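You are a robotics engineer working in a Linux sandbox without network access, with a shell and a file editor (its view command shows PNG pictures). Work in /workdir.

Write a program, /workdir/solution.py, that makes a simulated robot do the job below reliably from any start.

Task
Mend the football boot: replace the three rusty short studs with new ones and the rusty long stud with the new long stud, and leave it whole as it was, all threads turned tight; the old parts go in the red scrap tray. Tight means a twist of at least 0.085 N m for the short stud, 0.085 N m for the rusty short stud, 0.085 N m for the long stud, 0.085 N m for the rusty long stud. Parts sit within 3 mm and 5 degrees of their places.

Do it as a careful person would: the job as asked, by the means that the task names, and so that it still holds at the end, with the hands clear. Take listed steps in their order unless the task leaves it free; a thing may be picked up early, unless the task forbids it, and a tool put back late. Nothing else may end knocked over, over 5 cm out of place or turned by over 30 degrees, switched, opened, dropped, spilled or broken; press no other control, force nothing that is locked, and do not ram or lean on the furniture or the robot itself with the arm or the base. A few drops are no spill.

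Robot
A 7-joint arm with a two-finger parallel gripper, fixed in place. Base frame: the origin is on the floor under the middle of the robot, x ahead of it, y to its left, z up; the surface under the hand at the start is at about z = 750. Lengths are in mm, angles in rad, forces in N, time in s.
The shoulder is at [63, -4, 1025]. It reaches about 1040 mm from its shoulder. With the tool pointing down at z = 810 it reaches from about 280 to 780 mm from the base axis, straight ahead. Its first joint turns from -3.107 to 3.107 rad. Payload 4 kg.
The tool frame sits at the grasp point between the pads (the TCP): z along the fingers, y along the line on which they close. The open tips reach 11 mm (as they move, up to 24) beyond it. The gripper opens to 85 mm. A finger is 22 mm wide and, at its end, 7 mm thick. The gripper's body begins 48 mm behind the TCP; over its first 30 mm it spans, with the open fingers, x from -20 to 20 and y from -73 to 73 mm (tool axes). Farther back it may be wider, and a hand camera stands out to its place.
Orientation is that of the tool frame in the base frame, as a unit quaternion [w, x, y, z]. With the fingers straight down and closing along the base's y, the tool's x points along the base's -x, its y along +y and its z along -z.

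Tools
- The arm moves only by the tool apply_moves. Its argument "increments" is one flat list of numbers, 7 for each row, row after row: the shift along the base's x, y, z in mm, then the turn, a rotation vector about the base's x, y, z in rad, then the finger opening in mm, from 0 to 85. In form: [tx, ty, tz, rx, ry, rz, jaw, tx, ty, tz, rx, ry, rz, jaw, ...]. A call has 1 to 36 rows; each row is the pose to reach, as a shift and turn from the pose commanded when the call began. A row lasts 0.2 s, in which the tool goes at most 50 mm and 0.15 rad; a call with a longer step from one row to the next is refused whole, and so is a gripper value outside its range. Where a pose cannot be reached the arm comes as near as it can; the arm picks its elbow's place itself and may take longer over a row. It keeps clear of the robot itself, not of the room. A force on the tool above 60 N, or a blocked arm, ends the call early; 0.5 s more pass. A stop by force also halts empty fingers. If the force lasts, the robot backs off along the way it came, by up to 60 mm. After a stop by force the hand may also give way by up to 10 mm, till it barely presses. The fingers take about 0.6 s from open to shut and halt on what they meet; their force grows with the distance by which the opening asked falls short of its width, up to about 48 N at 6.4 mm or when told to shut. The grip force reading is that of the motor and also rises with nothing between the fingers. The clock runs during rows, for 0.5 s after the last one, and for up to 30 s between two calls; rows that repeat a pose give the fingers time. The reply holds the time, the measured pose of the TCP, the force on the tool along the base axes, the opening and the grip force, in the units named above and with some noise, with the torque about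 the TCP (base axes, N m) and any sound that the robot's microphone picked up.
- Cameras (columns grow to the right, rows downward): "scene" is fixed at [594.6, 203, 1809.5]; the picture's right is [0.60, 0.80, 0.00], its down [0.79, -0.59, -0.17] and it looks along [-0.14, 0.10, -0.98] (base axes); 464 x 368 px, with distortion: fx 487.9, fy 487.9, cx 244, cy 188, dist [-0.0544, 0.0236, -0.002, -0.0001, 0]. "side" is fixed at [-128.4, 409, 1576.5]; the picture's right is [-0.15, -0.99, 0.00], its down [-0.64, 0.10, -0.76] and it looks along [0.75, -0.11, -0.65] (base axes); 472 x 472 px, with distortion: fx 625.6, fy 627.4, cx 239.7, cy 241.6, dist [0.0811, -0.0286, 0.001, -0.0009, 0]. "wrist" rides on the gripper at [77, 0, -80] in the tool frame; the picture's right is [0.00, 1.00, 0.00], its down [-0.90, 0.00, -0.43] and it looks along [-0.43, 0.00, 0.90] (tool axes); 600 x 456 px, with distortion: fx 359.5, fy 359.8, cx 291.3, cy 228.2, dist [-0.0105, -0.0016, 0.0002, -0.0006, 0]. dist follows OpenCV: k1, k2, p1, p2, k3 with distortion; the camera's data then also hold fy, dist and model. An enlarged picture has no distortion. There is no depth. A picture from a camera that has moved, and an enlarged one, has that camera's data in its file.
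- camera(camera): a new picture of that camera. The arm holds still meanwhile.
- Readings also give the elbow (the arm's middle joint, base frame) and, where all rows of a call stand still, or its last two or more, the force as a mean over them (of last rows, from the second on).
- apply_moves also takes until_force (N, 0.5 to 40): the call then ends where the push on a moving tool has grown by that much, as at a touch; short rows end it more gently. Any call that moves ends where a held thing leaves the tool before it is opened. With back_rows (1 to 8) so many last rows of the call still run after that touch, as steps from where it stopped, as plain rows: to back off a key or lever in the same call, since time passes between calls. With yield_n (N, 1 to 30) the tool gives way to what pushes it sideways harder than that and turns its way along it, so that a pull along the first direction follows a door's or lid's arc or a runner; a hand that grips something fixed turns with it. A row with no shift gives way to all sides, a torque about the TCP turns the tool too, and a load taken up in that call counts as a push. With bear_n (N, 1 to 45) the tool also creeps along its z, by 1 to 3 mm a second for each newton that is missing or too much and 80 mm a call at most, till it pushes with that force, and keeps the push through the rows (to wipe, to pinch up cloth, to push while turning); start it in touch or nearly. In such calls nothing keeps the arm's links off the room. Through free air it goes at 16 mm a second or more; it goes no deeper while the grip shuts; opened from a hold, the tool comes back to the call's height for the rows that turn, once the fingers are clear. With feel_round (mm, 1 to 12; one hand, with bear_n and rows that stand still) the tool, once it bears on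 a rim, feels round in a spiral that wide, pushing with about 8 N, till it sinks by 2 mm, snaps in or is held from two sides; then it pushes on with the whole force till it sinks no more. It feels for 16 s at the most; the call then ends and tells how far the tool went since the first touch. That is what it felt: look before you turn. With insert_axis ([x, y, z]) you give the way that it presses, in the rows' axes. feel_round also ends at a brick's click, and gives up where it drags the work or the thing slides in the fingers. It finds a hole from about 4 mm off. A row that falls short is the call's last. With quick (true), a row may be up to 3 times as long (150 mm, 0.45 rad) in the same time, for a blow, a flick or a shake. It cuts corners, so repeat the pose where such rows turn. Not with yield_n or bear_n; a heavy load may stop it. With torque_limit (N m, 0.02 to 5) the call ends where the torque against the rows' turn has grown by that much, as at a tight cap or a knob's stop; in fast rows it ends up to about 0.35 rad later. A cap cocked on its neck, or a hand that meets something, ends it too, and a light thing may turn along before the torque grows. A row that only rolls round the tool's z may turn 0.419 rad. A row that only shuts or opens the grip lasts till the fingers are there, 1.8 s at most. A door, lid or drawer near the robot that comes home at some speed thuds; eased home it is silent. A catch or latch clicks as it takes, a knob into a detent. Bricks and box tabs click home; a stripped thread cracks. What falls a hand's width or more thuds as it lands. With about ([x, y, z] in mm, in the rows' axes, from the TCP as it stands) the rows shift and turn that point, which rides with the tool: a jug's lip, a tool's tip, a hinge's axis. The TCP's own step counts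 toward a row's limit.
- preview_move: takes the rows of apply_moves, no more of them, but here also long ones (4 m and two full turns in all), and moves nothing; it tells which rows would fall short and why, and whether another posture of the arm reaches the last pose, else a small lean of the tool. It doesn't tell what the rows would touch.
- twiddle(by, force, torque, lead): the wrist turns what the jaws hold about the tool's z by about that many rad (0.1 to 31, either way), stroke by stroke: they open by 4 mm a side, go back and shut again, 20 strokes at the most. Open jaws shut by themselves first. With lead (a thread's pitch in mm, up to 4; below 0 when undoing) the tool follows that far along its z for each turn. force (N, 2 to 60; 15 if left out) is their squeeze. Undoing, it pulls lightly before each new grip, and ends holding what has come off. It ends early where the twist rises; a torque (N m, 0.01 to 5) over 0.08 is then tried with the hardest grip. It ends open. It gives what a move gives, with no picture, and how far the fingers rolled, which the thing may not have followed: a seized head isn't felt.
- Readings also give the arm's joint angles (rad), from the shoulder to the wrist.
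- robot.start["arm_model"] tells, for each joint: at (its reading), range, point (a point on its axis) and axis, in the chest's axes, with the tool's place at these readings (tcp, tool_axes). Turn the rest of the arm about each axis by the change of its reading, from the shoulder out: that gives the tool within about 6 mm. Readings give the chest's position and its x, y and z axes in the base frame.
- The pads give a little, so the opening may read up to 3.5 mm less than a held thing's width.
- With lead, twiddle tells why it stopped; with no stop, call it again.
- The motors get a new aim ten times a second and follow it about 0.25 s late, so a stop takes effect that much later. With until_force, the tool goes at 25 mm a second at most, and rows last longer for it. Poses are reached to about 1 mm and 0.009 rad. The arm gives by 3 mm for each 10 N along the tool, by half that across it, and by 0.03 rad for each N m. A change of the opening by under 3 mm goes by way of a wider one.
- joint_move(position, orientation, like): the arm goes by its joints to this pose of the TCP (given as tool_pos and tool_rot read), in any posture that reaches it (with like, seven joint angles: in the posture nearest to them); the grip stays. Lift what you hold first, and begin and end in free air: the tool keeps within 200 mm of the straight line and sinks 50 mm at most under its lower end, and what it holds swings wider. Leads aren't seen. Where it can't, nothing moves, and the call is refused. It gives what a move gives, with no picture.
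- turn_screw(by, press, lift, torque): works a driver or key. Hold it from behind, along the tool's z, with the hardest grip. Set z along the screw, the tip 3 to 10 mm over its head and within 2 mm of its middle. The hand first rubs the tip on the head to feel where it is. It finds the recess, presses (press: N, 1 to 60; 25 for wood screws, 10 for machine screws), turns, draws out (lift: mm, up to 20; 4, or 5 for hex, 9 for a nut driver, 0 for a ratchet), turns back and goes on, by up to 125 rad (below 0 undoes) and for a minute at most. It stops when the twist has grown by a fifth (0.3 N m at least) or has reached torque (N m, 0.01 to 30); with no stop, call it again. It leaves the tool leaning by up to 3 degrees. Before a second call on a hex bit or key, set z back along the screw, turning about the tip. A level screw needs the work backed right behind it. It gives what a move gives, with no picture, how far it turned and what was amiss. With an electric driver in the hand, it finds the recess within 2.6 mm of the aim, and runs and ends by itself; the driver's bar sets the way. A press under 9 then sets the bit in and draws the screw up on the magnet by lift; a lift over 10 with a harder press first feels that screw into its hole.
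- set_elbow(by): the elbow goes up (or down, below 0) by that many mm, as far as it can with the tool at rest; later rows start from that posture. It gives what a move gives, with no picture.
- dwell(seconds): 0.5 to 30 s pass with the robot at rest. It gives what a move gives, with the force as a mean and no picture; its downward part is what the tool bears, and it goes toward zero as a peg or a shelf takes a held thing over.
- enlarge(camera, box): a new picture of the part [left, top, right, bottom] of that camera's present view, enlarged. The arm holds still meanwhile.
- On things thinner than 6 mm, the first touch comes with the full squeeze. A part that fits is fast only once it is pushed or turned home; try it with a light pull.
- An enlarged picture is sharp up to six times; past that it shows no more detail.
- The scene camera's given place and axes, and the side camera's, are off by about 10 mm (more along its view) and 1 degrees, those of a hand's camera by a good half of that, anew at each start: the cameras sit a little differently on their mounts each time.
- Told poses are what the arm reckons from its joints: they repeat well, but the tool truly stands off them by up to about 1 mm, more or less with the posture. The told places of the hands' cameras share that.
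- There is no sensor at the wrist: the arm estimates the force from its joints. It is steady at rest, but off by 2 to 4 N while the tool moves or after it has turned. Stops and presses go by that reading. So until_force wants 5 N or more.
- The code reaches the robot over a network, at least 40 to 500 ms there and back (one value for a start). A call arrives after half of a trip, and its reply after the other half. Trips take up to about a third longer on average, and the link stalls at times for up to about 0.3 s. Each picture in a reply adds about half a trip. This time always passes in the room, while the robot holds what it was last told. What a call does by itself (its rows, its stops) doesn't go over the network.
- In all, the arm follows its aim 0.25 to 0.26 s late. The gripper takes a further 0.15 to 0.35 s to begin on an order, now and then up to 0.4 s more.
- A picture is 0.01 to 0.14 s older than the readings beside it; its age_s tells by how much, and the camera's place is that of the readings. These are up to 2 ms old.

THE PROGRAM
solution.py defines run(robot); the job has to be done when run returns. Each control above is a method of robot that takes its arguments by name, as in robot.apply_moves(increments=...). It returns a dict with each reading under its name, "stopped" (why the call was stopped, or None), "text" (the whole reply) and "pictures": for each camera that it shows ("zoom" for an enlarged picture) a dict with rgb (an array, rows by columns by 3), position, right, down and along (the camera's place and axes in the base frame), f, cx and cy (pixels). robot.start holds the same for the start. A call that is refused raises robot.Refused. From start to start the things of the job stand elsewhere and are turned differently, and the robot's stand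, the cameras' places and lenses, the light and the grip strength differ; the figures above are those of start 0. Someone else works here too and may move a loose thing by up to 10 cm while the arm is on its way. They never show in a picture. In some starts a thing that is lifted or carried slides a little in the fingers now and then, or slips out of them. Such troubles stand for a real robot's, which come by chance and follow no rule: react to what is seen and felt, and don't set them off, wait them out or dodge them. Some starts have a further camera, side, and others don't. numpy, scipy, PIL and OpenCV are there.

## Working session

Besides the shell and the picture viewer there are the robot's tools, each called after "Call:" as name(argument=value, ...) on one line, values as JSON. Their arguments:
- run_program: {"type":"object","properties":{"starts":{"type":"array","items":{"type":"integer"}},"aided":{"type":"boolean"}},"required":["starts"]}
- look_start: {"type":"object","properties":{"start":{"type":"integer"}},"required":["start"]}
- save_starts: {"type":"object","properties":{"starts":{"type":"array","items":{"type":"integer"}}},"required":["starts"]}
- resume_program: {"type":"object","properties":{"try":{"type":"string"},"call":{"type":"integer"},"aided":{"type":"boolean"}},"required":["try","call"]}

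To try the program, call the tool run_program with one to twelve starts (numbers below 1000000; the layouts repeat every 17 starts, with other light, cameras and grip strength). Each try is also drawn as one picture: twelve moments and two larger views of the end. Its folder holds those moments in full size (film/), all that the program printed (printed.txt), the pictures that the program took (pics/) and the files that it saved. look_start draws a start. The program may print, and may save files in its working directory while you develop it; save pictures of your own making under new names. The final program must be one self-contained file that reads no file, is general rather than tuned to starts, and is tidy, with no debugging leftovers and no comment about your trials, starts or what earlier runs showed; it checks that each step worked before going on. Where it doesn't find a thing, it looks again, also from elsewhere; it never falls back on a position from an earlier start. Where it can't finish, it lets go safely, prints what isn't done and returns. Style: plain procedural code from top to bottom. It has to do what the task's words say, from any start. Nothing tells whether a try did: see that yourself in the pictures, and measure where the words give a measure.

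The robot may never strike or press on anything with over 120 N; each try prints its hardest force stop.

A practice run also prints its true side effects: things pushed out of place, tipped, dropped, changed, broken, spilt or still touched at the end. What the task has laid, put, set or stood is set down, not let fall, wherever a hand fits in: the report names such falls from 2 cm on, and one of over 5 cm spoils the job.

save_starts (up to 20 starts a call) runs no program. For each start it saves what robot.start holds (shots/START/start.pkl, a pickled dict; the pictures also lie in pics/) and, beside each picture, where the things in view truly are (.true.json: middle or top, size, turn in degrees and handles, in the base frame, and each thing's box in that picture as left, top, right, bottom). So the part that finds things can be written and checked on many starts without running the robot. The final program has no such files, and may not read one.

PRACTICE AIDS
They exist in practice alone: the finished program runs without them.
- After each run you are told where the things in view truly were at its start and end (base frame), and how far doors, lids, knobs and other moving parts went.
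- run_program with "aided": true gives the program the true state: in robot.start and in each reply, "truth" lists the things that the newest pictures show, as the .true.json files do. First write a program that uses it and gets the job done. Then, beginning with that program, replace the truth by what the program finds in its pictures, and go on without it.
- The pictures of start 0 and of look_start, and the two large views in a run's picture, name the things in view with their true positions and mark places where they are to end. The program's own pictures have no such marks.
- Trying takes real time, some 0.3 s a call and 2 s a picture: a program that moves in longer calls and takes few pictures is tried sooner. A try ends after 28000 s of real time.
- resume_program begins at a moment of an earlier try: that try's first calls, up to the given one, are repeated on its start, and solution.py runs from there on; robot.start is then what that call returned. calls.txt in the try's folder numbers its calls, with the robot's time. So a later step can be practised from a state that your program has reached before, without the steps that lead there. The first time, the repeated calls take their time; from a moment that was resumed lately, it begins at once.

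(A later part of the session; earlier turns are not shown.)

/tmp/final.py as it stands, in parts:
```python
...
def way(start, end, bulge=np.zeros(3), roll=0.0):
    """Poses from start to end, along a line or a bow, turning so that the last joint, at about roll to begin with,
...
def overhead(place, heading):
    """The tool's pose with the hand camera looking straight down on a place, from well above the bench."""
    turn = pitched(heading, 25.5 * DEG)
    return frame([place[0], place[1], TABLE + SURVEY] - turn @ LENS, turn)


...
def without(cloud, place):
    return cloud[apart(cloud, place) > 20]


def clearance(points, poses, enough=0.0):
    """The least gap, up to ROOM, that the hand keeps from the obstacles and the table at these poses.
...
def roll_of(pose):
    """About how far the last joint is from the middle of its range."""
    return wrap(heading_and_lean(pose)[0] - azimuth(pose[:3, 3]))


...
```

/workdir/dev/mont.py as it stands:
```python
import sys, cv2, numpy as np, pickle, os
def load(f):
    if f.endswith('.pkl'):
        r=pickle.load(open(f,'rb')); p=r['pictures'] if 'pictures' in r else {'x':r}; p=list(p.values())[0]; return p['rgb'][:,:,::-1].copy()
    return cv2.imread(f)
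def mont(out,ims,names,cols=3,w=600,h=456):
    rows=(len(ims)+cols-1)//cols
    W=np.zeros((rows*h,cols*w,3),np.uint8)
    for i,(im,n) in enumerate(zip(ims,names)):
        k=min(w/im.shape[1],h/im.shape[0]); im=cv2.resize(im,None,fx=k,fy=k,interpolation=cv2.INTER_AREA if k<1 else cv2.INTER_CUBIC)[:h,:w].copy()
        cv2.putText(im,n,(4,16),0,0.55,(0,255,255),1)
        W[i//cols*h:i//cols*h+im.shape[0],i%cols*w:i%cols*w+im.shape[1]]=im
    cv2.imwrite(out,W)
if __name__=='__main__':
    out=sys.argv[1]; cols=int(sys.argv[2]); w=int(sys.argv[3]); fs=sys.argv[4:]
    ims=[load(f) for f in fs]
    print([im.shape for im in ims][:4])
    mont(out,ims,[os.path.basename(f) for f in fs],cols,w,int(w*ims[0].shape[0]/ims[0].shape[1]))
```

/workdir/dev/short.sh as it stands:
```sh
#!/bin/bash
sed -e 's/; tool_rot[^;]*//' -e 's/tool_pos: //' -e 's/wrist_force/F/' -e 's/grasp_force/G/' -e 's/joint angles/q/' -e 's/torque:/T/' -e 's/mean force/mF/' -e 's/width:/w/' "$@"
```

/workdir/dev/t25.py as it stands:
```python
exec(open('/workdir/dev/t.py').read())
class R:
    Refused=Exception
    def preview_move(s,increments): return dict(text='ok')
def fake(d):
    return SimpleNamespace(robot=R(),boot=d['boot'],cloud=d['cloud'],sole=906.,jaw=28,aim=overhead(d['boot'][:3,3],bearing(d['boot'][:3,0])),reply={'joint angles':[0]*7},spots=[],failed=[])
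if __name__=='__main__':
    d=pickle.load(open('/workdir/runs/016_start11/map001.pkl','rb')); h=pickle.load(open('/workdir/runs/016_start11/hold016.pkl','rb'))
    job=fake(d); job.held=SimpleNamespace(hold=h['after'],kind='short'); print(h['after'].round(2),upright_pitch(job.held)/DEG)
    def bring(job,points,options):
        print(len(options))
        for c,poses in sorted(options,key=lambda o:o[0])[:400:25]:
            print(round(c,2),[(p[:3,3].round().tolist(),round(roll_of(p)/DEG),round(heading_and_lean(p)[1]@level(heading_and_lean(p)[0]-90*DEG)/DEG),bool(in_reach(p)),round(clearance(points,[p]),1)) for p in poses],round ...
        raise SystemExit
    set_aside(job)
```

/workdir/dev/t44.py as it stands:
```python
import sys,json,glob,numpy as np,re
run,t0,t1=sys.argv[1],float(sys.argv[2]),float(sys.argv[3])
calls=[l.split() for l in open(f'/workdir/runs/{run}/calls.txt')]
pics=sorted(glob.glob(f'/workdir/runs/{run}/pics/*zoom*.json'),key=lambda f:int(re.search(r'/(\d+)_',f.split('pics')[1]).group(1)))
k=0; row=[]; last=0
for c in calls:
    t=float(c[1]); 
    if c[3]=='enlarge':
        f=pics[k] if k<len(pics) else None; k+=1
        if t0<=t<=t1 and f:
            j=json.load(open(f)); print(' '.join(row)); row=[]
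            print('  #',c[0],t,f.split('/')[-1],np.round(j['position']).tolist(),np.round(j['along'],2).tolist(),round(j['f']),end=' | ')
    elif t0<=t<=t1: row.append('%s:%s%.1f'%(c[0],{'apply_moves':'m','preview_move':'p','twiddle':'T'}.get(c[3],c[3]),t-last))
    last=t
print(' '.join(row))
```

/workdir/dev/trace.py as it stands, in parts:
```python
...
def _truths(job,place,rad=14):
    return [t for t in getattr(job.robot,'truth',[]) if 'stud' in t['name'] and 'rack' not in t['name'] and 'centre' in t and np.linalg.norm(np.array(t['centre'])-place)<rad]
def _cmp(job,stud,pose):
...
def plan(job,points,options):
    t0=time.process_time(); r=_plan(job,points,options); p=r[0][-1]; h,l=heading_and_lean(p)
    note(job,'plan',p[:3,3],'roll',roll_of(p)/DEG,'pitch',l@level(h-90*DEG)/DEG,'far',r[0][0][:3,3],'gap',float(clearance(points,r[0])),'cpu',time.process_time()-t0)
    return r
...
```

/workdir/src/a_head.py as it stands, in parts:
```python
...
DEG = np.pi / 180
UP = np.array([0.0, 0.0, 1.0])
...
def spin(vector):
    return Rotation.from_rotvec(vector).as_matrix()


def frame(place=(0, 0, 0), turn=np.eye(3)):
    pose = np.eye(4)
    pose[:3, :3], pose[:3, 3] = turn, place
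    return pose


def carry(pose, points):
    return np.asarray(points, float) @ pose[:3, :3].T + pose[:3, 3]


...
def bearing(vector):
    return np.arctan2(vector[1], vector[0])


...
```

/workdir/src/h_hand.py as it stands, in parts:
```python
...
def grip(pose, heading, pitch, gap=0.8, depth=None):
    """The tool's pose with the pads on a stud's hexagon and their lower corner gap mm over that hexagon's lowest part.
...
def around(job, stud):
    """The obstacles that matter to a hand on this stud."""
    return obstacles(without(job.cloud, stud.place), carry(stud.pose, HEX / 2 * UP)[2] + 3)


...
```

View /workdir/my/holds.png

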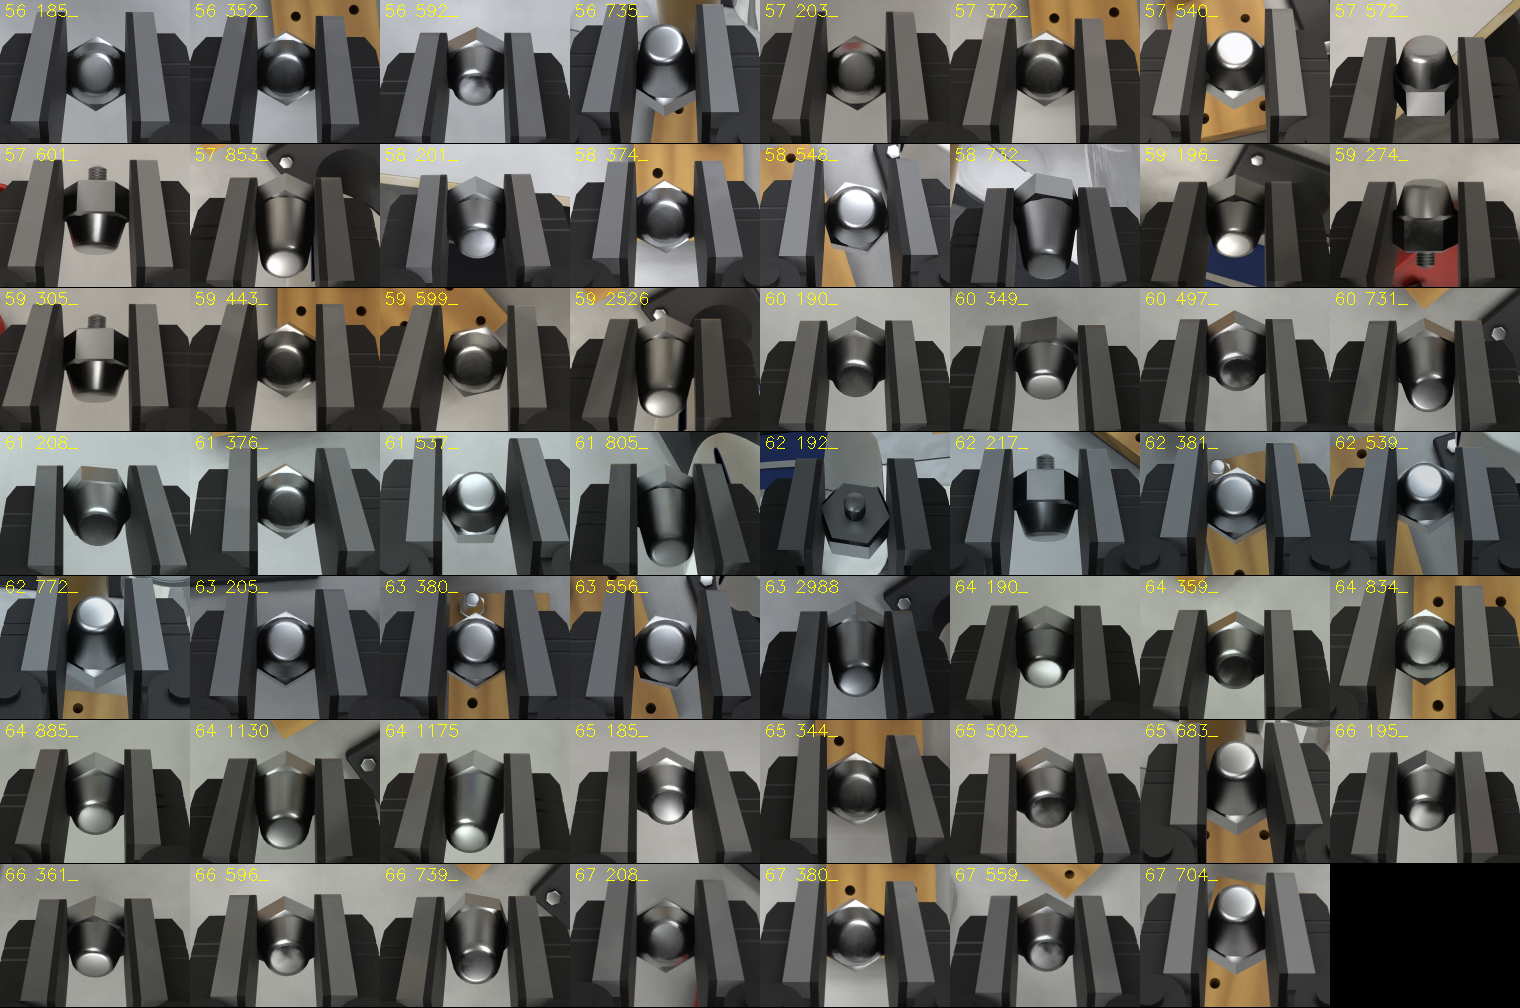

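```bash
cd /workdir && for s in 19 25 32; do f=runs/020_start$s/log.txt; n=$(grep -n "TROUBLE.*held thing left" $f | head -1 | cut -d: -f1); echo == $s $n; head -$n $f | grep -n ">> close\|>> hold" | tail -3 | cut -c1-190; c=$(head -$n $f | grep -n ">> close" | tail -1 | cut -d: -f1); sed -n "$((c-1))p" $f | dev/short.sh | cut -c1-200;  sed -n "$((n-6)),$((n+3))p" $f | dev/short.sh | cut -c1-420; done; python3 dev/t44.py 022_start59 450 620 | grep -v " 352 \| 2141 " | cut -c1-330 | head -20
```

```text
== 19 590
332:    >> close032 moved [-0.18, 0.24, 0.0] score 0.58 width 16.1 TRUTH short stud err [0.8, 0.7, 0.0] yaw -90.0(60) tilt 0(0)
335:    >> hold033 [-11.76, 0.0, 24.71] -> [-11.76, 0.0, 24.71] pitch 40.24 -> 40.24 best 0.44 TRUTH short stud err [0.0, -0.1, 1.5] yaw -90.0(60) tilt 0(0)
341:    >> hold034 [-11.76, 0.0, 24.71] -> [-11.76, 0.0, 24.71] pitch 40.24 -> 40.24 best 0.45 TRUTH short stud err [-0.4, 0.6, 0.7] yaw -70.0(80) tilt 0(0)
#289 apply_moves {'increments': 1, 'last': [0.0, 0.0, 0.0, 0.0, 0.0, 0.0, 0.0]} | t: 1109.8 ; [551.3, 232.5, 797.0] ; F: [0.5, -1.1, 0.1] ; mF: [0.67, -0.9, 0.22] ; T [0.09, 0.13, 0.08] ; w 16.1 ; G: 
    >> TROUBLE ('the hand finds no room',)
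#527 apply_moves {'increments': 2, 'last': [0.0, 0.0, 0.0, 0.0, 0.0, 0.0, 0.0]} | t: 1436.4 ; [555.2, 327.7, 1064.7] ; F: [0.5, 0.0, -0.1] ; mF: [0.5, -0.08, -0.06] ; T [0.12, 0.08, -0.12] ; w 16.1 ; G: 51.7 ; q: [0.522, 0.466, -0.344, 1.319, 0.527, 1.107, -0.983]
#528 apply_moves {'increments': 1, 'last': [0.0, 0.0, 0.0, 0.0, 0.0, 0.0, 0.0]} | t: 1437.4 ; [555.2, 327.7, 1064.7] ; F: [0.4, 0.2, -0.1] ; mF: [0.39, 0.16, -0.06] ; T [0.07, 0.05, -0.13] ; w 16.1 ; G: 52.2 ; q: [0.522, 0.466, -0.342, 1.319, 0.527, 1.107, -0.983]
#529 apply_moves {'increments': 4, 'last': [-89.71, -0.8, -0.06, -0.0, 0.0, 0.0, 0.0]} | t: 1439.0 ; [465.5, 326.6, 1064.7] ; F: [-0.1, -0.4, 0.2] ; T [0.17, 0.03, 0.03] ; w 0.0 ; G: 41.1 ; q: [0.613, 0.316, -0.356, 1.539, 0.531, 1.08, -1.14] ; heard: thud
#530 enlarge {'box': [0, 0, 600, 456]} | 0.98 times; it has an f, cx and cy of its own
#531 apply_moves {'increments': 3, 'last': [45.11, -29.53, -0.06, -0.0, 0.0, 0.0, 0.0]} | t: 1440.4 ; [467.4, 324.5, 1065.2] ; F: [0.8, -2.4, -0.4] ; T [0.27, 0.07, 0.12] ; w 0.0 ; G: 41.6 ; q: [0.613, 0.316, -0.351, 1.538, 0.531, 1.082, -1.138] ; stopped in row 1: the held thing left the tool; the commanded pose is now the measured one
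    >> TROUBLE ('the arm stopped on its way: stopped in row 1: the held thing left the tool; the commanded pose is now the measured one',)
#532 apply_moves {'increments': 2, 'last': [0.0, 0.0, 0.0, 0.0, 0.0, 0.0, 0.0]} | t: 1441.6 ; [466.0, 326.9, 1065.0] ; F: [-0.4, -0.5, 0.4] ; mF: [-0.43, -0.41, 0.35] ; T [0.12, -0.04, 0.04] ; w 0.0 ; G: 41.7 ; q: [0.614, 0.318, -0.354, 1.536, 0.529, 1.082, -1.136]
    >> TROUBLE ('the hand finds no room',)
#533 apply_moves {'increments': 2, 'last': [0.0, 0.0, 0.0, 0.0, 0.0, 0.0, 0.0]} | t: 1443.7 ; [466.0, 326.9, 1065.1] ; F: [-0.7, -0.5, 0.3] ; mF: [-0.74, -0.47, 0.12] ; T [0.12, -0.1, 0.05] ; w 0.0 ; G: 41.7 ; q: [0.614, 0.318, -0.354, 1.536, 0.529, 1.082, -1.136]
== 25 4291
4254:    >> close594 moved [0.83, -0.69, 0.0] score 0.61 width 16.0 TRUTH short stud err [0.6, -0.2, 4.1] yaw -65.0(85) tilt 0(0)
4257:    >> hold595 [-8.92, 0.0, 26.49] -> [-8.92, 0.0, 26.49] pitch 29.78 -> 29.78 best 0.45 TRUTH short stud err [-0.2, -0.3, 4.1] yaw -65.0(85) tilt 0(0)
4263:    >> hold596 [-8.92, 0.0, 26.49] -> [-8.92, 0.0, 26.49] pitch 29.78 -> 29.78 best 0.42 TRUTH short stud err [0.5, 0.3, 4.1] yaw 0.0(150) tilt 0(0)
#3632 apply_moves {'increments': 1, 'last': [0.0, 0.0, 0.0, 0.0, 0.0, 0.0, 0.0]} | t: 9002.2 ; [476.2, -206.8, 783.8] ; F: [-0.3, -0.9, -0.1] ; mF: [-0.87, -1.23, -0.51] ; T [-0.11, 0.07, 0.0] ; w 16.
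#3658 enlarge {'box': [0, 0, 600, 456]} | 0.98 times; it has an f, cx and cy of its own
#3659 apply_moves {'increments': 3, 'last': [44.81, -29.38, 0.54, 0.0, 0.0, 0.0, 0.0]} | t: 9038.7 ; [566.4, -63.4, 1064.8] ; F: [-1.0, 0.7, 1.3] ; T [-0.26, -0.13, -0.02] ; w 16.0 ; G: 53.9 ; q: [-0.374, 0.199, -0.248, 1.679, -0.016, 0.827, 0.152]
#3660 enlarge {'box': [0, 0, 600, 456]} | 0.98 times; it has an f, cx and cy of its own
#3661 apply_moves {'increments': 5, 'last': [-89.14, -30.62, -0.16, 0.0, 0.0, -0.0, 0.0]} | t: 9040.8 ; [477.4, -93.5, 1064.9] ; F: [0.8, 1.0, 0.5] ; T [-0.01, 0.08, -0.17] ; w 0.0 ; G: 43.5 ; q: [-0.522, 0.009, -0.201, 1.89, -0.182, 0.826, 0.419] ; heard: thud
#3662 enlarge {'box': [0, 0, 600, 456]} | 0.98 times; it has an f, cx and cy of its own
#3663 apply_moves {'increments': 3, 'last': [44.91, -30.45, -0.26, 0.0, 0.0, -0.0, 0.0]} | t: 9042.2 ; [477.7, -93.5, 1064.6] ; F: [-0.4, 1.6, 0.0] ; T [-0.29, -0.1, -0.1] ; w 0.0 ; G: 43.3 ; q: [-0.52, 0.01, -0.201, 1.89, -0.182, 0.824, 0.417] ; stopped in row 1: the held thing left the tool; the commanded pose is now the measured one
    >> TROUBLE ('the arm stopped on its way: stopped in row 1: the held thing left the tool; the commanded pose is now the measured one',)
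#3664 apply_moves {'increments': 2, 'last': [0.0, 0.0, 0.0, 0.0, 0.0, 0.0, 0.0]} | t: 9043.4 ; [477.7, -93.4, 1064.8] ; F: [-0.6, 1.9, 0.1] ; mF: [-0.23, 1.96, -0.1] ; T [-0.3, -0.16, -0.15] ; w 0.0 ; G: 43.1 ; q: [-0.52, 0.01, -0.201, 1.89, -0.182, 0.826, 0.417]
#3665 apply_moves {'increments': 1, 'last': [0.0, 0.0, 0.0, 0.0, 0.0, 0.0, 0.0]} | t: 9044.3 ; [477.7, -93.4, 1064.8] ; F: [-0.2, 1.2, 0.5] ; mF: [-0.11, 1.4, 0.54] ; T [-0.19, -0.11, -0.08] ; w 0.0 ; G: 43.0 ; q: [-0.52, 0.01, -0.201, 1.89, -0.182, 0.826, 0.417]
#3666 apply_moves {'increments': 10, 'last': [-0.87, 269.37, -0.16, 0.0, 0.0, -0.0, 0.0]} | t: 9047.3 ; [476.9, 176.2, 1064.6] ; F: [-0.4, 0.8, 1.4] ; T [-0.26, -0.08, -0.14] ; w 0.0 ; G: 43.5 ; q: [0.01, 0.122, -0.607, 1.792, 0.405, 0.911, -0.794]
== 32 4143
3911:    >> close516 moved [-0.12, -0.15, 0.0] score 0.58 width 15.8 TRUTH short stud err [-1.1, 0.8, 2.6] yaw -77.0(60) tilt 7(0)
3914:    >> hold517 [-1.25, 0.0, 26.08] -> [-1.25, 0.0, 26.08] pitch 6.05 -> 6.05 best 0.38 TRUTH short stud err [-1.2, 1.7, 2.4] yaw -77.0(72) tilt 7(0)
3920:    >> hold518 [-1.25, 0.0, 26.08] -> [-1.25, 0.0, 26.08] pitch 6.05 -> 6.05 best 0.39 TRUTH short stud err [-1.5, -0.8, 3.9] yaw -10.0(140) tilt 7(0)
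#3362 apply_moves {'increments': 1, 'last': [0.0, 0.0, 0.0, 0.0, 0.0, 0.0, 0.0]} | t: 8368.4 ; [596.1, 138.2, 796.1] ; F: [0.0, -0.5, 1.0] ; mF: [-0.05, -0.27, 0.82] ; T [0.08, 0.0, 0.0] ; w 15.8 ; G:
#3575 enlarge {'box': [0, 0, 600, 456]} | 0.98 times; it has an f, cx and cy of its own
#3576 apply_moves {'increments': 5, 'last': [-89.52, -33.01, -0.26, -0.0, -0.0, 0.01, 0.0]} | t: 8649.4 ; [463.1, 7.5, 1064.4] ; F: [-0.5, 0.0, 0.5] ; T [0.04, -0.18, -0.09] ; w 15.8 ; G: 52.0 ; q: [-0.054, -0.063, -0.059, 1.96, -0.017, 0.803, 0.038]
#3577 enlarge {'box': [0, 0, 600, 456]} | 0.98 times; it has an f, cx and cy of its own
#3578 apply_moves {'increments': 3, 'last': [45.53, -29.0, 0.24, 0.0, -0.0, -0.01, 0.0]} | t: 8651.4 ; [507.8, -21.8, 1064.6] ; F: [-2.4, 0.2, 0.2] ; T [-0.06, -0.33, -0.14] ; w 0.0 ; G: 41.8 ; q: [-0.093, 0.042, -0.003, 1.857, -0.073, 0.799, 0.152] ; heard: thud
#3579 enlarge {'box': [0, 0, 600, 456]} | 0.98 times; it has an f, cx and cy of its own
#3580 apply_moves {'increments': 3, 'last': [46.67, -28.4, 0.04, -0.0, 0.0, 0.0, 0.0]} | t: 8652.8 ; [507.5, -22.7, 1064.1] ; F: [-0.6, 0.6, -0.7] ; T [0.04, -0.07, -0.14] ; w 0.0 ; G: 41.5 ; q: [-0.091, 0.042, -0.002, 1.859, -0.073, 0.799, 0.152] ; stopped in row 1: the held thing left the tool; the commanded pose is now the measured one
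    >> TROUBLE ('the arm stopped on its way: stopped in row 1: the held thing left the tool; the commanded pose is now the measured one',)
#3581 apply_moves {'increments': 2, 'last': [0.0, 0.0, 0.0, 0.0, 0.0, 0.0, 0.0]} | t: 8654.7 ; [507.1, -22.1, 1064.8] ; F: [-0.5, 0.2, 0.5] ; mF: [-0.56, 0.01, 0.34] ; T [0.1, -0.01, -0.12] ; w 0.0 ; G: 41.2 ; q: [-0.091, 0.04, -0.003, 1.859, -0.073, 0.799, 0.152]
#3582 apply_moves {'increments': 1, 'last': [0.0, 0.0, 0.0, 0.0, 0.0, 0.0, 0.0]} | t: 8655.7 ; [507.1, -22.1, 1064.8] ; F: [-0.6, 0.0, 0.5] ; mF: [-0.54, 0.11, 0.4] ; T [0.11, 0.01, -0.11] ; w 0.0 ; G: 41.5 ; q: [-0.091, 0.04, -0.003, 1.859, -0.073, 0.799, 0.152]
#3583 apply_moves {'increments': 12, 'last': [-34.84, -300.57, -0.16, -0.0, 0.0, 0.01, 0.0]} | t: 8659.1 ; [472.5, -322.3, 1064.1] ; F: [-0.7, 0.4, 1.0] ; T [0.04, -0.06, -0.12] ; w 0.0 ; G: 41.5 ; q: [-0.667, 0.307, 0.279, 1.538, -0.508, 1.093, 1.143]
125:m3.6 126:m7.4
  # 127 459.2 157_zoom.json [583.0, -447.0, 880.0] [0.03, 0.65, -0.76] 1494 | 128:m2.7 129:m1.4 130:m1.4 131:m3.8 132:m1.8 133:m3.0 134:m3.7
  # 139 483.2 169_zoom.json [590.0, -340.0, 1106.0] [-0.35, 0.54, -0.77] 1492 | 140:m2.4
  # 141 486.1 172_zoom.json [555.0, -239.0, 1106.0] [-0.2, 0.1, -0.98] 1300 | 142:m8.6
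  # 143 495.2 174_zoom.json [538.0, -192.0, 1106.0] [-0.11, -0.16, -0.98] 1344 | 144:m2.5
  # 145 498.2 176_zoom.json [571.0, -286.0, 1105.0] [-0.28, 0.33, -0.9] 1332 | 146:m7.0
  # 147 505.6 178_zoom.json [439.0, -292.0, 1106.0] [-0.08, 0.32, -0.94] 2139 | 148:m2.6
  # 149 508.7 180_zoom.json [520.0, -128.0, 1107.0] [-0.31, -0.13, -0.94] 2139 | 150:p2.2 151:m5.0 152:m1.3 153:m8.0
  # 154 525.7 186_zoom.json [387.0, -245.0, 882.0] [0.53, 0.24, -0.81] 1536 | 155:m2.6 156:m1.6 157:m1.4 158:m1.6 159:m1.3 160:m1.5 161:m1.6 162:m3.0
  # 163 540.8 196_zoom.json [338.0, -221.0, 1041.0] [0.52, 0.24, -0.82] 1494 | 164:p1.1 165:m3.2 166:m1.6 167:m1.3 168:m2.0 169:m4.5
```

```bash
cd /workdir && cat dev/t40.py | head -20; cat > dev/t46.py <<'E'
exec(open('/workdir/dev/t.py').read())
import json,re,time
class R:
    def preview_move(s,increments): return dict(text='ok')
mind_elbow=lambda job:None
def grips2(pose,w):
    options = [(abs(pitch) / 12 + abs((twist + 30) % 60 - 30)*w, grip(pose, bearing(pose[:3, 0]) + twist * DEG, pitch * DEG),twist,pitch)
                   for twist in range(0, 360, 6) for pitch in (-20, -10, 0, 6, 12, 20, 30, 40, 50, 60, 66)]
    return [(cost + abs(roll_of(tool)), [tool]) for cost, tool,_,_ in options],options
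seen=set(); part=int(sys.argv[1])
for f in sorted(glob.glob('/workdir/runs/020_*/map001.pkl')+glob.glob('/workdir/runs/021_*/map001.pkl')+glob.glob('/workdir/runs/01[67]_*/map001.pkl'),reverse=True):
    st=int(re.search(r'start(\d+)',f).group(1))
    if st%17 in seen: continue
    seen.add(st%17)
    if st%17%2!=part: continue
    d=pickle.load(open(f,'rb')); th={}
    for g in glob.glob('/workdir/shots/%d/pics/*.true.json'%(st%17)):
        for t in json.load(open(g))['things']:
            if t['name'] in('short stud','long stud') and t['middle'][2]<800: th[tuple(t['middle'])]=t
    job=SimpleNamespace(robot=R(),boot=d['boot'],cloud=d['cloud'],sole=906.,jaw=28,failed=[],aim=overhead(d['boot'][:3,3],0),reply={'joint angles':[0]*7})
    for t in sorted(th.values(),key=lambda t:t['middle'][0]):
        kind=t['name'].split()[0]; p=np.array(t['middle'],float); p[2]-= 5 if kind=='short' else 8.5
        pose=frame(p,spin(UP*(t['yaw']+30)*DEG)); stud=SimpleNamespace(pose=pose,place=carry(pose,7*UP)); pts=around(job,stud); out=[]
        for w in (0.1,0.35,9):
            o,raw=grips2(pose,w); o=[x for x in o if x[0]<50]
            try:
                r=plan(job,pts,o)[0]; k=[x for x in raw if np.allclose(x[1],r[-1])][0]
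                out.append('tw%3d p%3d gap%5.1f'%((k[2]+30)%60-30,k[3],clearance(pts,[r[3],r[2]]+way(r[2],r[0]))))
            except Trouble: out.append('NONE'+' '*15)
        print(st%17,kind,p.round(),' | '.join(out),flush=True); job.cloud=without(job.cloud,stud.place)
E
(timeout 400 python3 dev/t46.py 0 > my/g0.txt 2>&1 &  timeout 400 python3 dev/t46.py 1 > my/g1.txt 2>&1; wait); sort -n my/g0.txt my/g1.txt
```

```text
exec(open('/workdir/dev/t25.py').read().split("if __name__")[0])
import time,json,re
from multiprocessing import Pool
cv2.setNumThreads(1)
maps={}
for f in sorted(glob.glob('/workdir/runs/01[67]_*/map001.pkl')+glob.glob('/workdir/runs/020_*/map001.pkl')):
    maps[int(re.search(r'start(\d+)',f).group(1))%17]=f
def desc(p):
    hh,l=heading_and_lean(p); return '%s r%.0f p%.0f'%(p[:3,3].round().astype(int).tolist(),roll_of(p)/DEG,l@level(hh-90*DEG)/DEG)
class Done(Exception): pass
def bring(job,points,options):
    t=time.time(); r=plan(job,points,options); job.r=r[0]; job.out+=' | %s g%.0f %.0fs'%(desc(r[0][-1]),clearance(points,r[0]),time.time()-t); raise Done
def see_tray(job):
    x,y=np.mgrid[-170:170:2,-170:170:2]; grid=np.dstack([job.tray[0]+x,job.tray[1]+y,np.full(x.shape,TRAY_RIM)])
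    q=(grid-job.tray)@spin(job.tyaw*UP); red=(abs(q[...,0])<45)&(abs(q[...,1])<55)
    for p in job.put: red&=apart(grid[...,:2],p[:2])>12
    return grid,red,2*cv2.distanceTransform(red.astype(np.uint8),cv2.DIST_L2,5)
def one(n):
    d=pickle.load(open(maps[n],'rb')); th=json.load(open('/workdir/shots/%d/pics/000_scene.true.json'%n))['things']
    job=fake(d); job.out='%d tray'%n; job.put=[]; job.boss=913.
                                                  ~^^^^^^^^^^
                                                  ~^^^^^^^^^^
    if t['name'] in('short stud','long stud') and t['middle'][2]<800: th[tuple(t['middle'])]=t
    if t['name'] in('short stud','long stud') and t['middle'][2]<800: th[tuple(t['middle'])]=t
  File "/workdir/dev/t46.py", line 19, in <module>
  File "/workdir/dev/t46.py", line 19, in <module>
KeyError: 'middle'
KeyError: 'middle'
Traceback (most recent call last):
Traceback (most recent call last):
```

```bash
cd /workdir && python3 dev/t44.py 022_start64 1500 3600 | grep -v " 352 \| 21[0-9][0-9] " | cut -c1-250 | grep -v " 110[4-8].0\] " | head -40
```

```text
369:m6.9 370:m1.2 371:m1.4
  # 374 1510.5 422_zoom.json [649.0, -286.0, 1109.0] [-0.19, 0.1, -0.98] 1311 | 375:p6.0 376:m4.8 377:m1.2
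  # 378 1522.8 426_zoom.json [582.0, -325.0, 1058.0] [0.37, 0.2, -0.9] 1573 | 379:m2.1 380:m1.2 381:m1.1 382:m1.4 383:m1.2 384:m1.1 385:m1.4 386:T35.5 387:m1.2 388:T40.7 389:m1.1 390:T40.7 391:m1.1 392:m1.2 393:T41.1 394:m1.6 395:T41.0 396:m1.1 397:T
  # 401 1790.9 452_zoom.json [590.0, -238.0, 1058.0] [0.33, -0.28, -0.9] 1536 | 402:m5.2 403:m2.2
  # 408 1813.1 459_zoom.json [604.0, -456.0, 899.0] [0.24, 0.36, -0.9] 1536 | 409:m2.4 410:m1.2 411:m1.1 412:m3.1 413:m2.2 414:m1.3 415:m2.8 416:m3.8
  # 427 1848.8 478_zoom.json [693.0, -309.0, 1109.0] [-0.41, 0.2, -0.89] 1355 | 428:m8.5
  # 709 2475.7 766_zoom.json [591.0, -127.0, 1109.0] [-0.21, 0.05, -0.98] 2031 | 710:m7.0
  # 717 2496.8 774_zoom.json [596.0, -107.0, 1109.0] [-0.21, 0.04, -0.98] 2031 | 718:m7.5
  # 769 2636.1 827_zoom.json [616.0, 24.0, 940.0] [0.25, -0.03, -0.97] 1694 | 770:m2.2 771:m1.3 772:m1.2 773:m1.2 774:m1.3 775:m3.3
  # 776 2646.8 834_zoom.json [616.0, 22.0, 1083.0] [0.25, -0.02, -0.97] 1626 | 777:p0.9 778:m4.0 779:m1.2
  # 780 2653.2 838_zoom.json [648.0, -288.0, 1093.0] [0.22, 0.13, -0.97] 1594 | 781:m2.4 782:m1.2 783:m1.1 784:m4.0 785:m3.0 786:m1.6 787:m0.9 788:m1.8 789:p0.4 790:m3.1 791:m1.2
  # 792 2674.1 850_zoom.json [648.0, -288.0, 1093.0] [0.25, 0.05, -0.97] 1594 | 793:m2.4 794:m1.2 795:m1.1 796:m3.6 797:m2.9 798:m1.6 799:m1.0 800:m1.7 801:p2.5 802:m2.9 803:m7.4
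  # 804 2702.7 862_zoom.json [519.0, -379.0, 928.0] [0.2, -0.16, -0.97] 1594 | 805:m2.5 806:m1.2 807:m1.2 808:m3.3 809:m1.4 810:m2.7 811:m2.0
  # 818 2735.7 877_zoom.json [574.0, -431.0, 897.0] [-0.33, 0.27, -0.9] 1567 | 819:m2.3 820:m1.2 821:m1.1 822:m1.4 823:m1.1 824:m1.6 825:m2.8
  # 826 2747.4 885_zoom.json [573.0, -430.0, 1059.0] [-0.33, 0.27, -0.91] 1536 | 827:p0.8 828:m2.9 829:m1.3
  # 830 2752.6 889_zoom.json [721.0, -260.0, 1061.0] [-0.4, -0.15, -0.9] 1536 | 831:m2.4 832:m1.2 833:m1.1 834:m3.9 835:m2.9 836:m1.6 837:m1.1 838:m1.4 839:m1.8 840:m1.7
  # 847 2785.2 906_zoom.json [723.0, -259.0, 1058.0] [-0.4, -0.16, -0.9] 1551 | 848:m2.2 849:m1.2 850:m1.1 851:m1.3 852:m1.2 853:m1.2 854:m1.3 855:T22.8 856:m1.1 857:m1.3 858:m1.2 859:T31.9 860:m1.7 861:T32.3 862:m1.1 863:T31.7 864:m1.1 865:m1.2 866:
  # 889 3043.2 950_zoom.json [675.0, -145.0, 1058.0] [-0.38, 0.21, -0.9] 1582 | 890:m2.2 891:m1.1 892:m1.4 893:m1.3 894:T35.9 895:m1.2 896:T37.4 897:m1.7 898:T37.2 899:m1.6 900:m1.2 901:m1.1 902:T37.5 903:m1.7 904:T36.9 905:m1.2 906:m1.1 907:m1.2 908
  # 914 3308.3 976_zoom.json [530.0, -105.0, 1057.0] [0.44, -0.01, -0.9] 1536 | 915:m5.4 916:m3.2
  # 921 3329.6 983_zoom.json [709.0, -457.0, 940.0] [-0.15, 0.1, -0.98] 1566 | 922:m2.4 923:m1.9 924:m1.3 925:m3.4 926:m1.8
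  # 933 3348.1 995_zoom.json [606.0, -109.0, 1109.0] [-0.21, 0.05, -0.98] 1322 | 934:m7.1
  # 1021 3495.0 1084_zoom.json [618.0, -102.0, 1109.0] [-0.21, 0.04, -0.98] 1390 | 1022:m4.9
  # 1057 3574.4 1121_zoom.json [706.0, 71.0, 914.0] [-0.2, -0.27, -0.94] 1552 | 1058:m2.1 1059:m1.2 1060:m1.2 1061:m1.4 1062:m1.1 1063:m1.2 1064:m1.6 1065:m2.7
  # 1066 3587.2 1130_zoom.json [650.0, 73.0, 1055.0] [-0.19, -0.28, -0.94] 1580 | 1067:p0.6 1068:m1.9 1069:m1.2
  # 1070 3591.1 1134_zoom.json [658.0, -64.0, 1073.0] [-0.25, -0.22, -0.94] 1580 | 1071:m2.3 1072:m1.2 1073:m1.1
```

```bash
cd /workdir && sed -i "s/if t\['name'\] in('short stud','long stud') and t\['middle'\]\[2\]<800/if t['name'] in('short stud','long stud') and 'middle' in t and t['middle'][2]<800/" dev/t46.py && python3 - <<'E'
import json,glob
for g in glob.glob('/workdir/shots/0/pics/*.true.json')[:1]:
    for t in json.load(open(g))['things'][:5]: print(t)
E
python3 dev/t44.py 022_start64 1830 2640 | grep -v " 352 " | awk '{print $2,$3,$4,$5,$6,$7,$8,$9,$10,$11}' | awk 'NR%2==0' | head -70
```

```text
{'name': 'short stud', 'centre': [501.0, 268.0, 761.0], 'size': [16.0, 18.0, 22.0], 'yaw': -145.0, 'tilt': 0, 'foot_top_z': [750.0, 772.0], 'box': [339, 227, 350, 238]}
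{'name': 'short stud', 'centre': [422.0, 508.0, 775.0], 'size': [16.0, 18.0, 22.0], 'yaw': -45.0, 'tilt': 0, 'foot_top_z': [764.0, 786.0], 'box': [503, 181, 518, 194]}
{'name': 'short stud', 'centre': [590.0, 327.0, 918.0], 'size': [16.0, 18.0, 22.0], 'yaw': 45.0, 'tilt': 0, 'foot_top_z': [907.0, 929.0], 'box': [395, 340, 401, 353]}
{'name': 'short stud', 'centre': [470.0, 502.0, 775.0], 'size': [16.0, 18.0, 22.0], 'yaw': -45.0, 'tilt': 0, 'foot_top_z': [764.0, 786.0], 'box': [492, 211, 506, 223]}
{'name': 'long stud', 'centre': [464.0, 550.0, 778.0], 'size': [16.0, 18.0, 29.0], 'yaw': -45.0, 'tilt': 0, 'foot_top_z': [764.0, 793.0], 'box': [523, 207, 542, 222]}
421 1835.7 472_zoom.json [549.0, -321.0, 1108.0] [0.29, 0.27, -0.92] 1505
425 1846.2 476_zoom.json [605.0, -266.0, 1108.0] [0.04, -0.01, -1.0] 1355
429 1857.5 480_zoom.json [719.0, -117.0, 1108.0] [-0.56, 0.32, -0.76] 2139
433 1867.2 484_zoom.json [574.0, 106.0, 1108.0] [-0.21, -0.27, -0.94] 2139
437 1876.8 488_zoom.json [595.0, -25.0, 1107.0] [-0.22, 0.01, -0.97] 2141
441 1886.7 493_zoom.json [599.0, 64.0, 1108.0] [-0.23, -0.25, -0.94] 2139
445 1896.0 497_zoom.json [505.0, -64.0, 1108.0] [0.04, -0.01, -1.0] 2139
449 1906.2 501_zoom.json [479.0, 83.0, 1108.0] [0.08, -0.38, -0.92] 2139
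455 1927.3 507_zoom.json [488.0, -475.0, 1108.0] [0.33, 0.22, -0.92] 2139
459 1937.0 511_zoom.json [732.0, -368.0, 1109.0] [-0.33, -0.08, -0.94] 2139
463 1949.4 515_zoom.json [544.0, -122.0, 1108.0] [0.13, 0.37, -0.92] 2139
511 2021.0 564_zoom.json [575.0, -22.0, 1109.0] [-0.21, 0.01, -0.98] 2139
515 2030.7 568_zoom.json [577.0, 70.0, 1109.0] [-0.22, -0.25, -0.94] 2139
519 2041.7 572_zoom.json [585.0, -439.0, 1107.0] [-0.17, 0.13, -0.98] 2139
523 2051.6 576_zoom.json [528.0, -508.0, 1108.0] [0.0, 0.34, -0.94] 2139
527 2063.2 580_zoom.json [601.0, -169.0, 1107.0] [-0.24, 0.49, -0.84] 2139
531 2072.3 584_zoom.json [585.0, 116.0, 1108.0] [-0.2, -0.27, -0.94] 2139
535 2084.1 588_zoom.json [600.0, -415.0, 1108.0] [-0.17, 0.13, -0.98] 2139
539 2097.3 593_zoom.json [479.0, 81.0, 1109.0] [0.09, -0.38, -0.92] 2139
545 2118.2 599_zoom.json [543.0, -3.0, 1109.0] [-0.06, -0.18, -0.98] 2139
549 2130.3 603_zoom.json [684.0, -38.0, 1108.0] [-0.4, 0.16, -0.9] 2139
553 2141.9 607_zoom.json [639.0, -417.0, 1108.0] [-0.18, 0.13, -0.98] 2141
557 2152.0 611_zoom.json [463.0, -438.0, 1107.0] [0.32, 0.23, -0.92] 2139
561 2161.9 615_zoom.json [683.0, -443.0, 1108.0] [-0.18, 0.12, -0.98] 2139
565 2171.8 619_zoom.json [631.0, -518.0, 1106.0] [-0.03, 0.34, -0.94] 2141
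569 2182.6 623_zoom.json [682.0, -405.0, 1108.0] [-0.18, 0.11, -0.98] 2139
573 2193.5 627_zoom.json [633.0, -482.0, 1108.0] [-0.04, 0.33, -0.94] 2139
577 2205.1 631_zoom.json [543.0, -122.0, 1108.0] [0.13, 0.37, -0.92] 2139
581 2216.7 636_zoom.json [722.0, -195.0, 1109.0] [-0.21, 0.06, -0.98] 2139
585 2226.9 640_zoom.json [698.0, -280.0, 1108.0] [-0.14, 0.31, -0.94] 2139
651 2326.2 707_zoom.json [386.0, -421.0, 1108.0] [0.33, 0.21, -0.92] 2139
655 2336.1 711_zoom.json [567.0, -304.0, 1108.0] [-0.14, -0.13, -0.98] 2139
659 2346.1 715_zoom.json [583.0, -440.0, 1108.0] [-0.17, 0.14, -0.98] 2139
663 2357.1 719_zoom.json [523.0, -510.0, 1109.0] [0.0, 0.34, -0.94] 2139
667 2368.4 723_zoom.json [583.0, -417.0, 1109.0] [-0.17, 0.14, -0.98] 2139
671 2377.8 727_zoom.json [389.0, -406.0, 1108.0] [0.33, 0.22, -0.92] 2139
675 2387.7 731_zoom.json [492.0, -389.0, 1109.0] [0.08, 0.17, -0.98] 2139
679 2399.2 735_zoom.json [567.0, -217.0, 1109.0] [-0.19, 0.51, -0.84] 2139
683 2409.3 739_zoom.json [572.0, -110.0, 1108.0] [-0.21, 0.26, -0.94] 2139
687 2418.4 743_zoom.json [583.0, 29.0, 1108.0] [-0.22, -0.01, -0.98] 2139
691 2427.4 747_zoom.json [588.0, -63.0, 1108.0] [-0.23, 0.25, -0.94] 2139
695 2438.1 751_zoom.json [592.0, -155.0, 1108.0] [-0.21, 0.06, -0.98] 2139
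699 2449.7 756_zoom.json [631.0, -228.0, 1107.0] [-0.32, 0.28, -0.9] 2139
703 2461.2 760_zoom.json [598.0, -415.0, 1108.0] [-0.17, 0.13, -0.98] 2139
707 2473.1 764_zoom.json [679.0, -264.0, 1107.0] [-0.46, 0.46, -0.76] 2139
711 2483.0 768_zoom.json [554.0, -61.0, 1107.0] [-0.08, -0.17, -0.98] 2057
715 2494.0 772_zoom.json [686.0, -244.0, 1108.0] [-0.47, 0.44, -0.77] 2139
719 2504.6 776_zoom.json [554.0, -43.0, 1108.0] [-0.08, -0.18, -0.98] 2111
723 2515.0 780_zoom.json [598.0, -168.0, 1108.0] [-0.2, 0.07, -0.98] 2139
727 2526.2 784_zoom.json [555.0, -86.0, 1108.0] [-0.08, -0.17, -0.98] 2139
731 2535.7 788_zoom.json [684.0, -215.0, 1108.0] [-0.48, 0.42, -0.77] 2139
735 2546.3 792_zoom.json [557.0, -34.0, 1108.0] [-0.07, -0.18, -0.98] 1936
739 2556.0 796_zoom.json [627.0, 121.0, 1109.0] [-0.28, -0.46, -0.84] 2139
743 2565.5 800_zoom.json [542.0, -2.0, 1109.0] [-0.06, -0.18, -0.98] 2139
747 2575.7 804_zoom.json [609.0, -103.0, 1108.0] [-0.22, 0.04, -0.98] 2139
751 2586.1 809_zoom.json [661.0, -180.0, 1108.0] [-0.36, 0.25, -0.9] 2141
755 2595.4 813_zoom.json [551.0, 49.0, 1107.0] [-0.04, -0.19, -0.98] 2141
759 2606.6 817_zoom.json [680.0, 46.0, 1107.0] [-0.4, -0.17, -0.9] 2139
763 2616.9 821_zoom.json [682.0, -37.0, 1108.0] [-0.4, 0.16, -0.9] 2139
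769 2636.1 827_zoom.json [616.0, 24.0, 940.0] [0.25, -0.03, -0.97] 1694
```

```bash
cd /workdir && A=runs/022_start64/pics; ls $A | grep png | awk -F_ '($1>=478 && $1<=516) || ($1>=562 && $1<=602)|| ($1>=815 && $1<=828)' | sed "s#^#$A/#" > my/l.txt; python3 dev/mont.py my/a64.png 8 190 $(cat my/l.txt); python3 - <<'E'
import re
s=open('/workdir/dev/t46.py').read()
s=s.replace("and 'middle' in t and t['middle'][2]<800: th[tuple(t['middle'])]=t","and 'centre' in t and t['centre'][2]<800: th[tuple(t['centre'])]=t").replace("t['middle']","t['centre']")
open('/workdir/dev/t46.py','w').write(s)
E
(timeout 500 python3 dev/t46.py 0 > my/g0.txt 2>&1 &  timeout 500 python3 dev/t46.py 1 > my/g1.txt 2>&1; wait); sort -n my/g0.txt my/g1.txt
```

```text
[(453, 600, 3), (453, 600, 3), (453, 600, 3), (453, 600, 3)]
0 long [464. 550. 770.] tw-12 p  6 gap  6.6 | tw -6 p  0 gap  4.6 | tw  0 p 50 gap  4.5
0 short [422. 508. 770.] tw  0 p 50 gap 11.5 | tw  0 p 50 gap 11.5 | tw  0 p 50 gap 11.5
0 short [470. 502. 770.] tw-30 p 50 gap 12.0 | tw 12 p-20 gap  8.6 | tw  0 p 66 gap  0.3
0 short [501. 268. 756.] tw  0 p 12 gap 12.0 | tw  0 p 12 gap 12.0 | tw  0 p 12 gap 12.0
1 long [ 531. -356.  770.] tw -6 p  6 gap  3.6 | tw -6 p  6 gap  3.6 | tw  0 p 12 gap  1.2
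1 short [ 334. -335.  756.] tw  0 p 20 gap 12.0 | tw  0 p 20 gap 12.0 | tw  0 p 20 gap 12.0
1 short [ 483. -361.  770.] tw 12 p  6 gap  7.9 | tw  0 p  6 gap  5.4 | tw  0 p  6 gap  5.4
1 short [ 489. -313.  770.] tw  0 p 30 gap 12.0 | tw  0 p 30 gap 12.0 | tw  0 p 30 gap 12.0
2 long [619. 233. 770.] tw 12 p 66 gap  7.0 | tw 12 p 66 gap  7.0 | NONE               
2 short [513. 152. 756.] tw 24 p 20 gap 11.9 | tw  0 p 60 gap  6.2 | tw  0 p 60 gap  6.2
2 short [559. 233. 770.] tw  6 p 30 gap 12.0 | tw  0 p 30 gap 11.3 | tw  0 p 30 gap 11.3
2 short [589. 195. 770.] tw -6 p 50 gap 11.7 | tw  0 p 66 gap 11.0 | tw  0 p 66 gap 11.0
3 long [470. 482. 770.] tw  6 p  6 gap  5.6 | tw  0 p  0 gap  4.3 | tw  0 p  0 gap  4.3
3 short [424. 444. 770.] tw  0 p 30 gap 12.0 | tw  0 p 30 gap 12.0 | tw  0 p 30 gap 12.0
3 short [471. 434. 770.] tw-24 p 50 gap 11.4 | tw-18 p 66 gap 12.0 | tw  0 p 66 gap  0.3
3 short [582. 216. 756.] tw  0 p 50 gap 12.0 | tw  0 p 50 gap 12.0 | tw  0 p 50 gap 12.0
4 long [724. 159. 770.] tw  0 p  6 gap  5.8 | tw  0 p  6 gap  5.8 | tw  0 p  6 gap  5.8
4 short [592. 219. 756.] tw  0 p  6 gap 12.0 | tw  0 p  6 gap 12.0 | tw  0 p  6 gap 12.0
4 short [665. 164. 770.] tw  0 p 50 gap 11.4 | tw  0 p 50 gap 11.4 | tw  0 p 50 gap 11.4
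4 short [692. 124. 770.] tw-18 p 66 gap 12.0 | tw-18 p 66 gap 12.0 | tw  0 p 66 gap  0.1
5 long [668. 125. 770.] tw  6 p 60 gap  8.4 | tw  6 p 60 gap  8.4 | tw  0 p 60 gap  4.7
5 short [ 560. -185.  756.] tw  0 p 50 gap 12.0 | tw  0 p 50 gap 12.0 | tw  0 p 50 gap 12.0
5 short [609. 119. 770.] tw -6 p 50 gap 11.4 | tw  0 p 50 gap 10.6 | tw  0 p 50 gap 10.6
5 short [642.  84. 770.] tw  6 p  6 gap  7.8 | tw  0 p  6 gap  6.6 | tw  0 p  6 gap  6.6
6 long [666.  57. 770.] tw  0 p  0 gap  4.5 | tw  0 p  0 gap  4.5 | tw  0 p  0 gap  4.5
6 short [ 527. -217.  756.] tw 24 p 20 gap 11.7 | tw  6 p 50 gap 11.7 | tw  0 p 50 gap  8.5
6 short [607.  62. 770.] tw  0 p 50 gap 11.4 | tw  0 p 50 gap 11.4 | tw  0 p 50 gap 11.4
6 short [633.  22. 770.] tw-12 p 60 gap 10.5 | tw-12 p 60 gap 10.5 | tw  0 p 60 gap  3.3
7 long [616. 179. 770.] tw 12 p 60 gap  7.9 | tw 12 p 60 gap  7.9 | tw  0 p 66 gap  2.8
7 short [462. 199. 756.] tw  0 p  0 gap 12.0 | tw  0 p  0 gap 12.0 | tw  0 p  0 gap 12.0
7 short [556. 175. 770.] tw  0 p 30 gap 12.0 | tw  0 p 30 gap 12.0 | tw  0 p 30 gap 12.0
7 short [588. 139. 770.] tw-12 p 60 gap 12.0 | tw  0 p  6 gap  5.5 | tw  0 p  6 gap  5.5
8 long [621.  57. 770.] tw  0 p  0 gap  5.0 | tw  0 p  0 gap  5.0 | tw  0 p  0 gap  5.0
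8 short [ 480. -210.  756.] tw  0 p 30 gap 12.0 | tw  0 p 30 gap 12.0 | tw  0 p 30 gap 12.0
8 short [561.  60. 770.] tw  0 p 50 gap 11.8 | tw  0 p 50 gap 11.8 | tw  0 p 50 gap 11.8
8 short [589.  21. 770.] tw-24 p 60 gap 10.4 | tw 18 p 30 gap  7.3 | NONE               
9 long [677. 124. 770.] tw-12 p 12 gap  5.9 | tw  0 p 12 gap  3.3 | tw  0 p 12 gap  3.3
9 short [549. 118. 756.] tw  0 p  6 gap  7.8 | tw  0 p  6 gap  7.8 | tw  0 p  6 gap  7.8
9 short [617. 124. 770.] tw  0 p 30 gap 11.8 | tw  0 p 30 gap 11.8 | tw  0 p 30 gap 11.8
9 short [647.  86. 770.] tw 12 p  6 gap  8.0 | tw  0 p  6 gap  5.3 | tw  0 p  6 gap  5.3
10 long [630. 104. 770.] tw  6 p  0 gap  5.1 | tw  6 p  0 gap  5.1 | tw  0 p  6 gap  1.6
10 short [502. 103. 756.] tw-18 p  6 gap  8.7 | tw  0 p  6 gap  2.9 | tw  0 p  6 gap  2.9
10 short [570. 107. 770.] tw  0 p 50 gap 12.0 | tw  0 p 50 gap 12.0 | tw  0 p 50 gap 12.0
10 short [598.  67. 770.] tw 12 p 20 gap  3.1 | tw 12 p 20 gap  3.1 | NONE               
11 long [718. 221. 770.] tw  6 p 60 gap  9.2 | tw  6 p 60 gap  9.2 | tw  0 p 60 gap  5.3
11 short [596. 134. 754.] tw  0 p 20 gap 12.0 | tw  0 p 20 gap 12.0 | tw  0 p 20 gap 12.0
11 short [658. 221. 770.] tw  0 p 30 gap 12.0 | tw  0 p 30 gap 12.0 | tw  0 p 30 gap 12.0
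11 short [688. 183. 770.] tw-18 p 50 gap 12.0 | tw-12 p 60 gap 11.9 | tw  0 p 66 gap  3.6
12 long [727. 124. 770.] tw -6 p  6 gap  4.2 | tw -6 p  6 gap  4.2 | tw  0 p 12 gap  1.8
12 short [618. -54. 756.] tw  0 p 50 gap 12.0 | tw  0 p 50 gap 12.0 | tw  0 p 50 gap 12.0
12 short [667. 124. 770.] tw  0 p 30 gap 12.0 | tw  0 p 30 gap 12.0 | tw  0 p 30 gap 12.0
12 short [697.  86. 770.] tw 18 p 12 gap  8.0 | tw  0 p  6 gap  5.3 | tw  0 p  6 gap  5.3
13 long [677.  17. 770.] tw  0 p  6 gap  7.6 | tw  0 p  6 gap  7.6 | tw  0 p  6 gap  7.6
13 short [ 506. -296.  756.] tw  0 p  0 gap 12.0 | tw  0 p  0 gap 12.0 | tw  0 p  0 gap 12.0
13 short [618.  23. 770.] tw  0 p 50 gap 12.0 | tw  0 p 50 gap 12.0 | tw  0 p 50 gap 12.0
13 short [644. -18. 770.] tw-12 p 60 gap  9.8 | tw-12 p 60 gap  9.8 | tw  0 p-10 gap  1.5
14 long [720. 226. 770.] tw  0 p 66 gap  9.8 | tw  0 p 66 gap  9.8 | tw  0 p 66 gap  9.8
14 short [543.  53. 756.] tw  0 p 12 gap 12.0 | tw  0 p 12 gap 12.0 | tw  0 p 12 gap 12.0
14 short [661. 216. 770.] tw  0 p 50 gap 12.0 | tw  0 p 50 gap 12.0 | tw  0 p 50 gap 12.0
14 short [697. 183. 770.] tw  0 p 12 gap  7.5 | tw  0 p 12 gap  7.5 | tw  0 p 12 gap  7.5
15 long [627. 174. 770.] tw -6 p  6 gap  3.1 | tw -6 p  6 gap  3.1 | tw  0 p 12 gap  0.9
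15 short [446. -27. 756.] tw  0 p  6 gap 12.0 | tw  0 p  6 gap 12.0 | tw  0 p  6 gap 12.0
15 short [567. 174. 770.] tw  0 p 30 gap 12.0 | tw  0 p 30 gap 12.0 | tw  0 p 30 gap 12.0
15 short [597. 136. 770.] tw 12 p  6 gap  8.7 | tw  6 p  6 gap  7.7 | tw  0 p  6 gap  3.0
16 long [666. 130. 770.] tw 12 p 60 gap  9.8 | tw 12 p 60 gap  9.8 | tw  0 p 60 gap  0.1
16 short [545.   7. 756.] tw  0 p 40 gap 12.0 | tw  0 p 40 gap 12.0 | tw  0 p 40 gap 12.0
16 short [606. 126. 770.] tw  0 p 50 gap 11.8 | tw  0 p 50 gap 11.8 | tw  0 p 50 gap 11.8
16 short [638.  90. 770.] tw  6 p  6 gap  7.9 | tw  6 p  6 gap  7.9 | tw  0 p  6 gap  3.1
```

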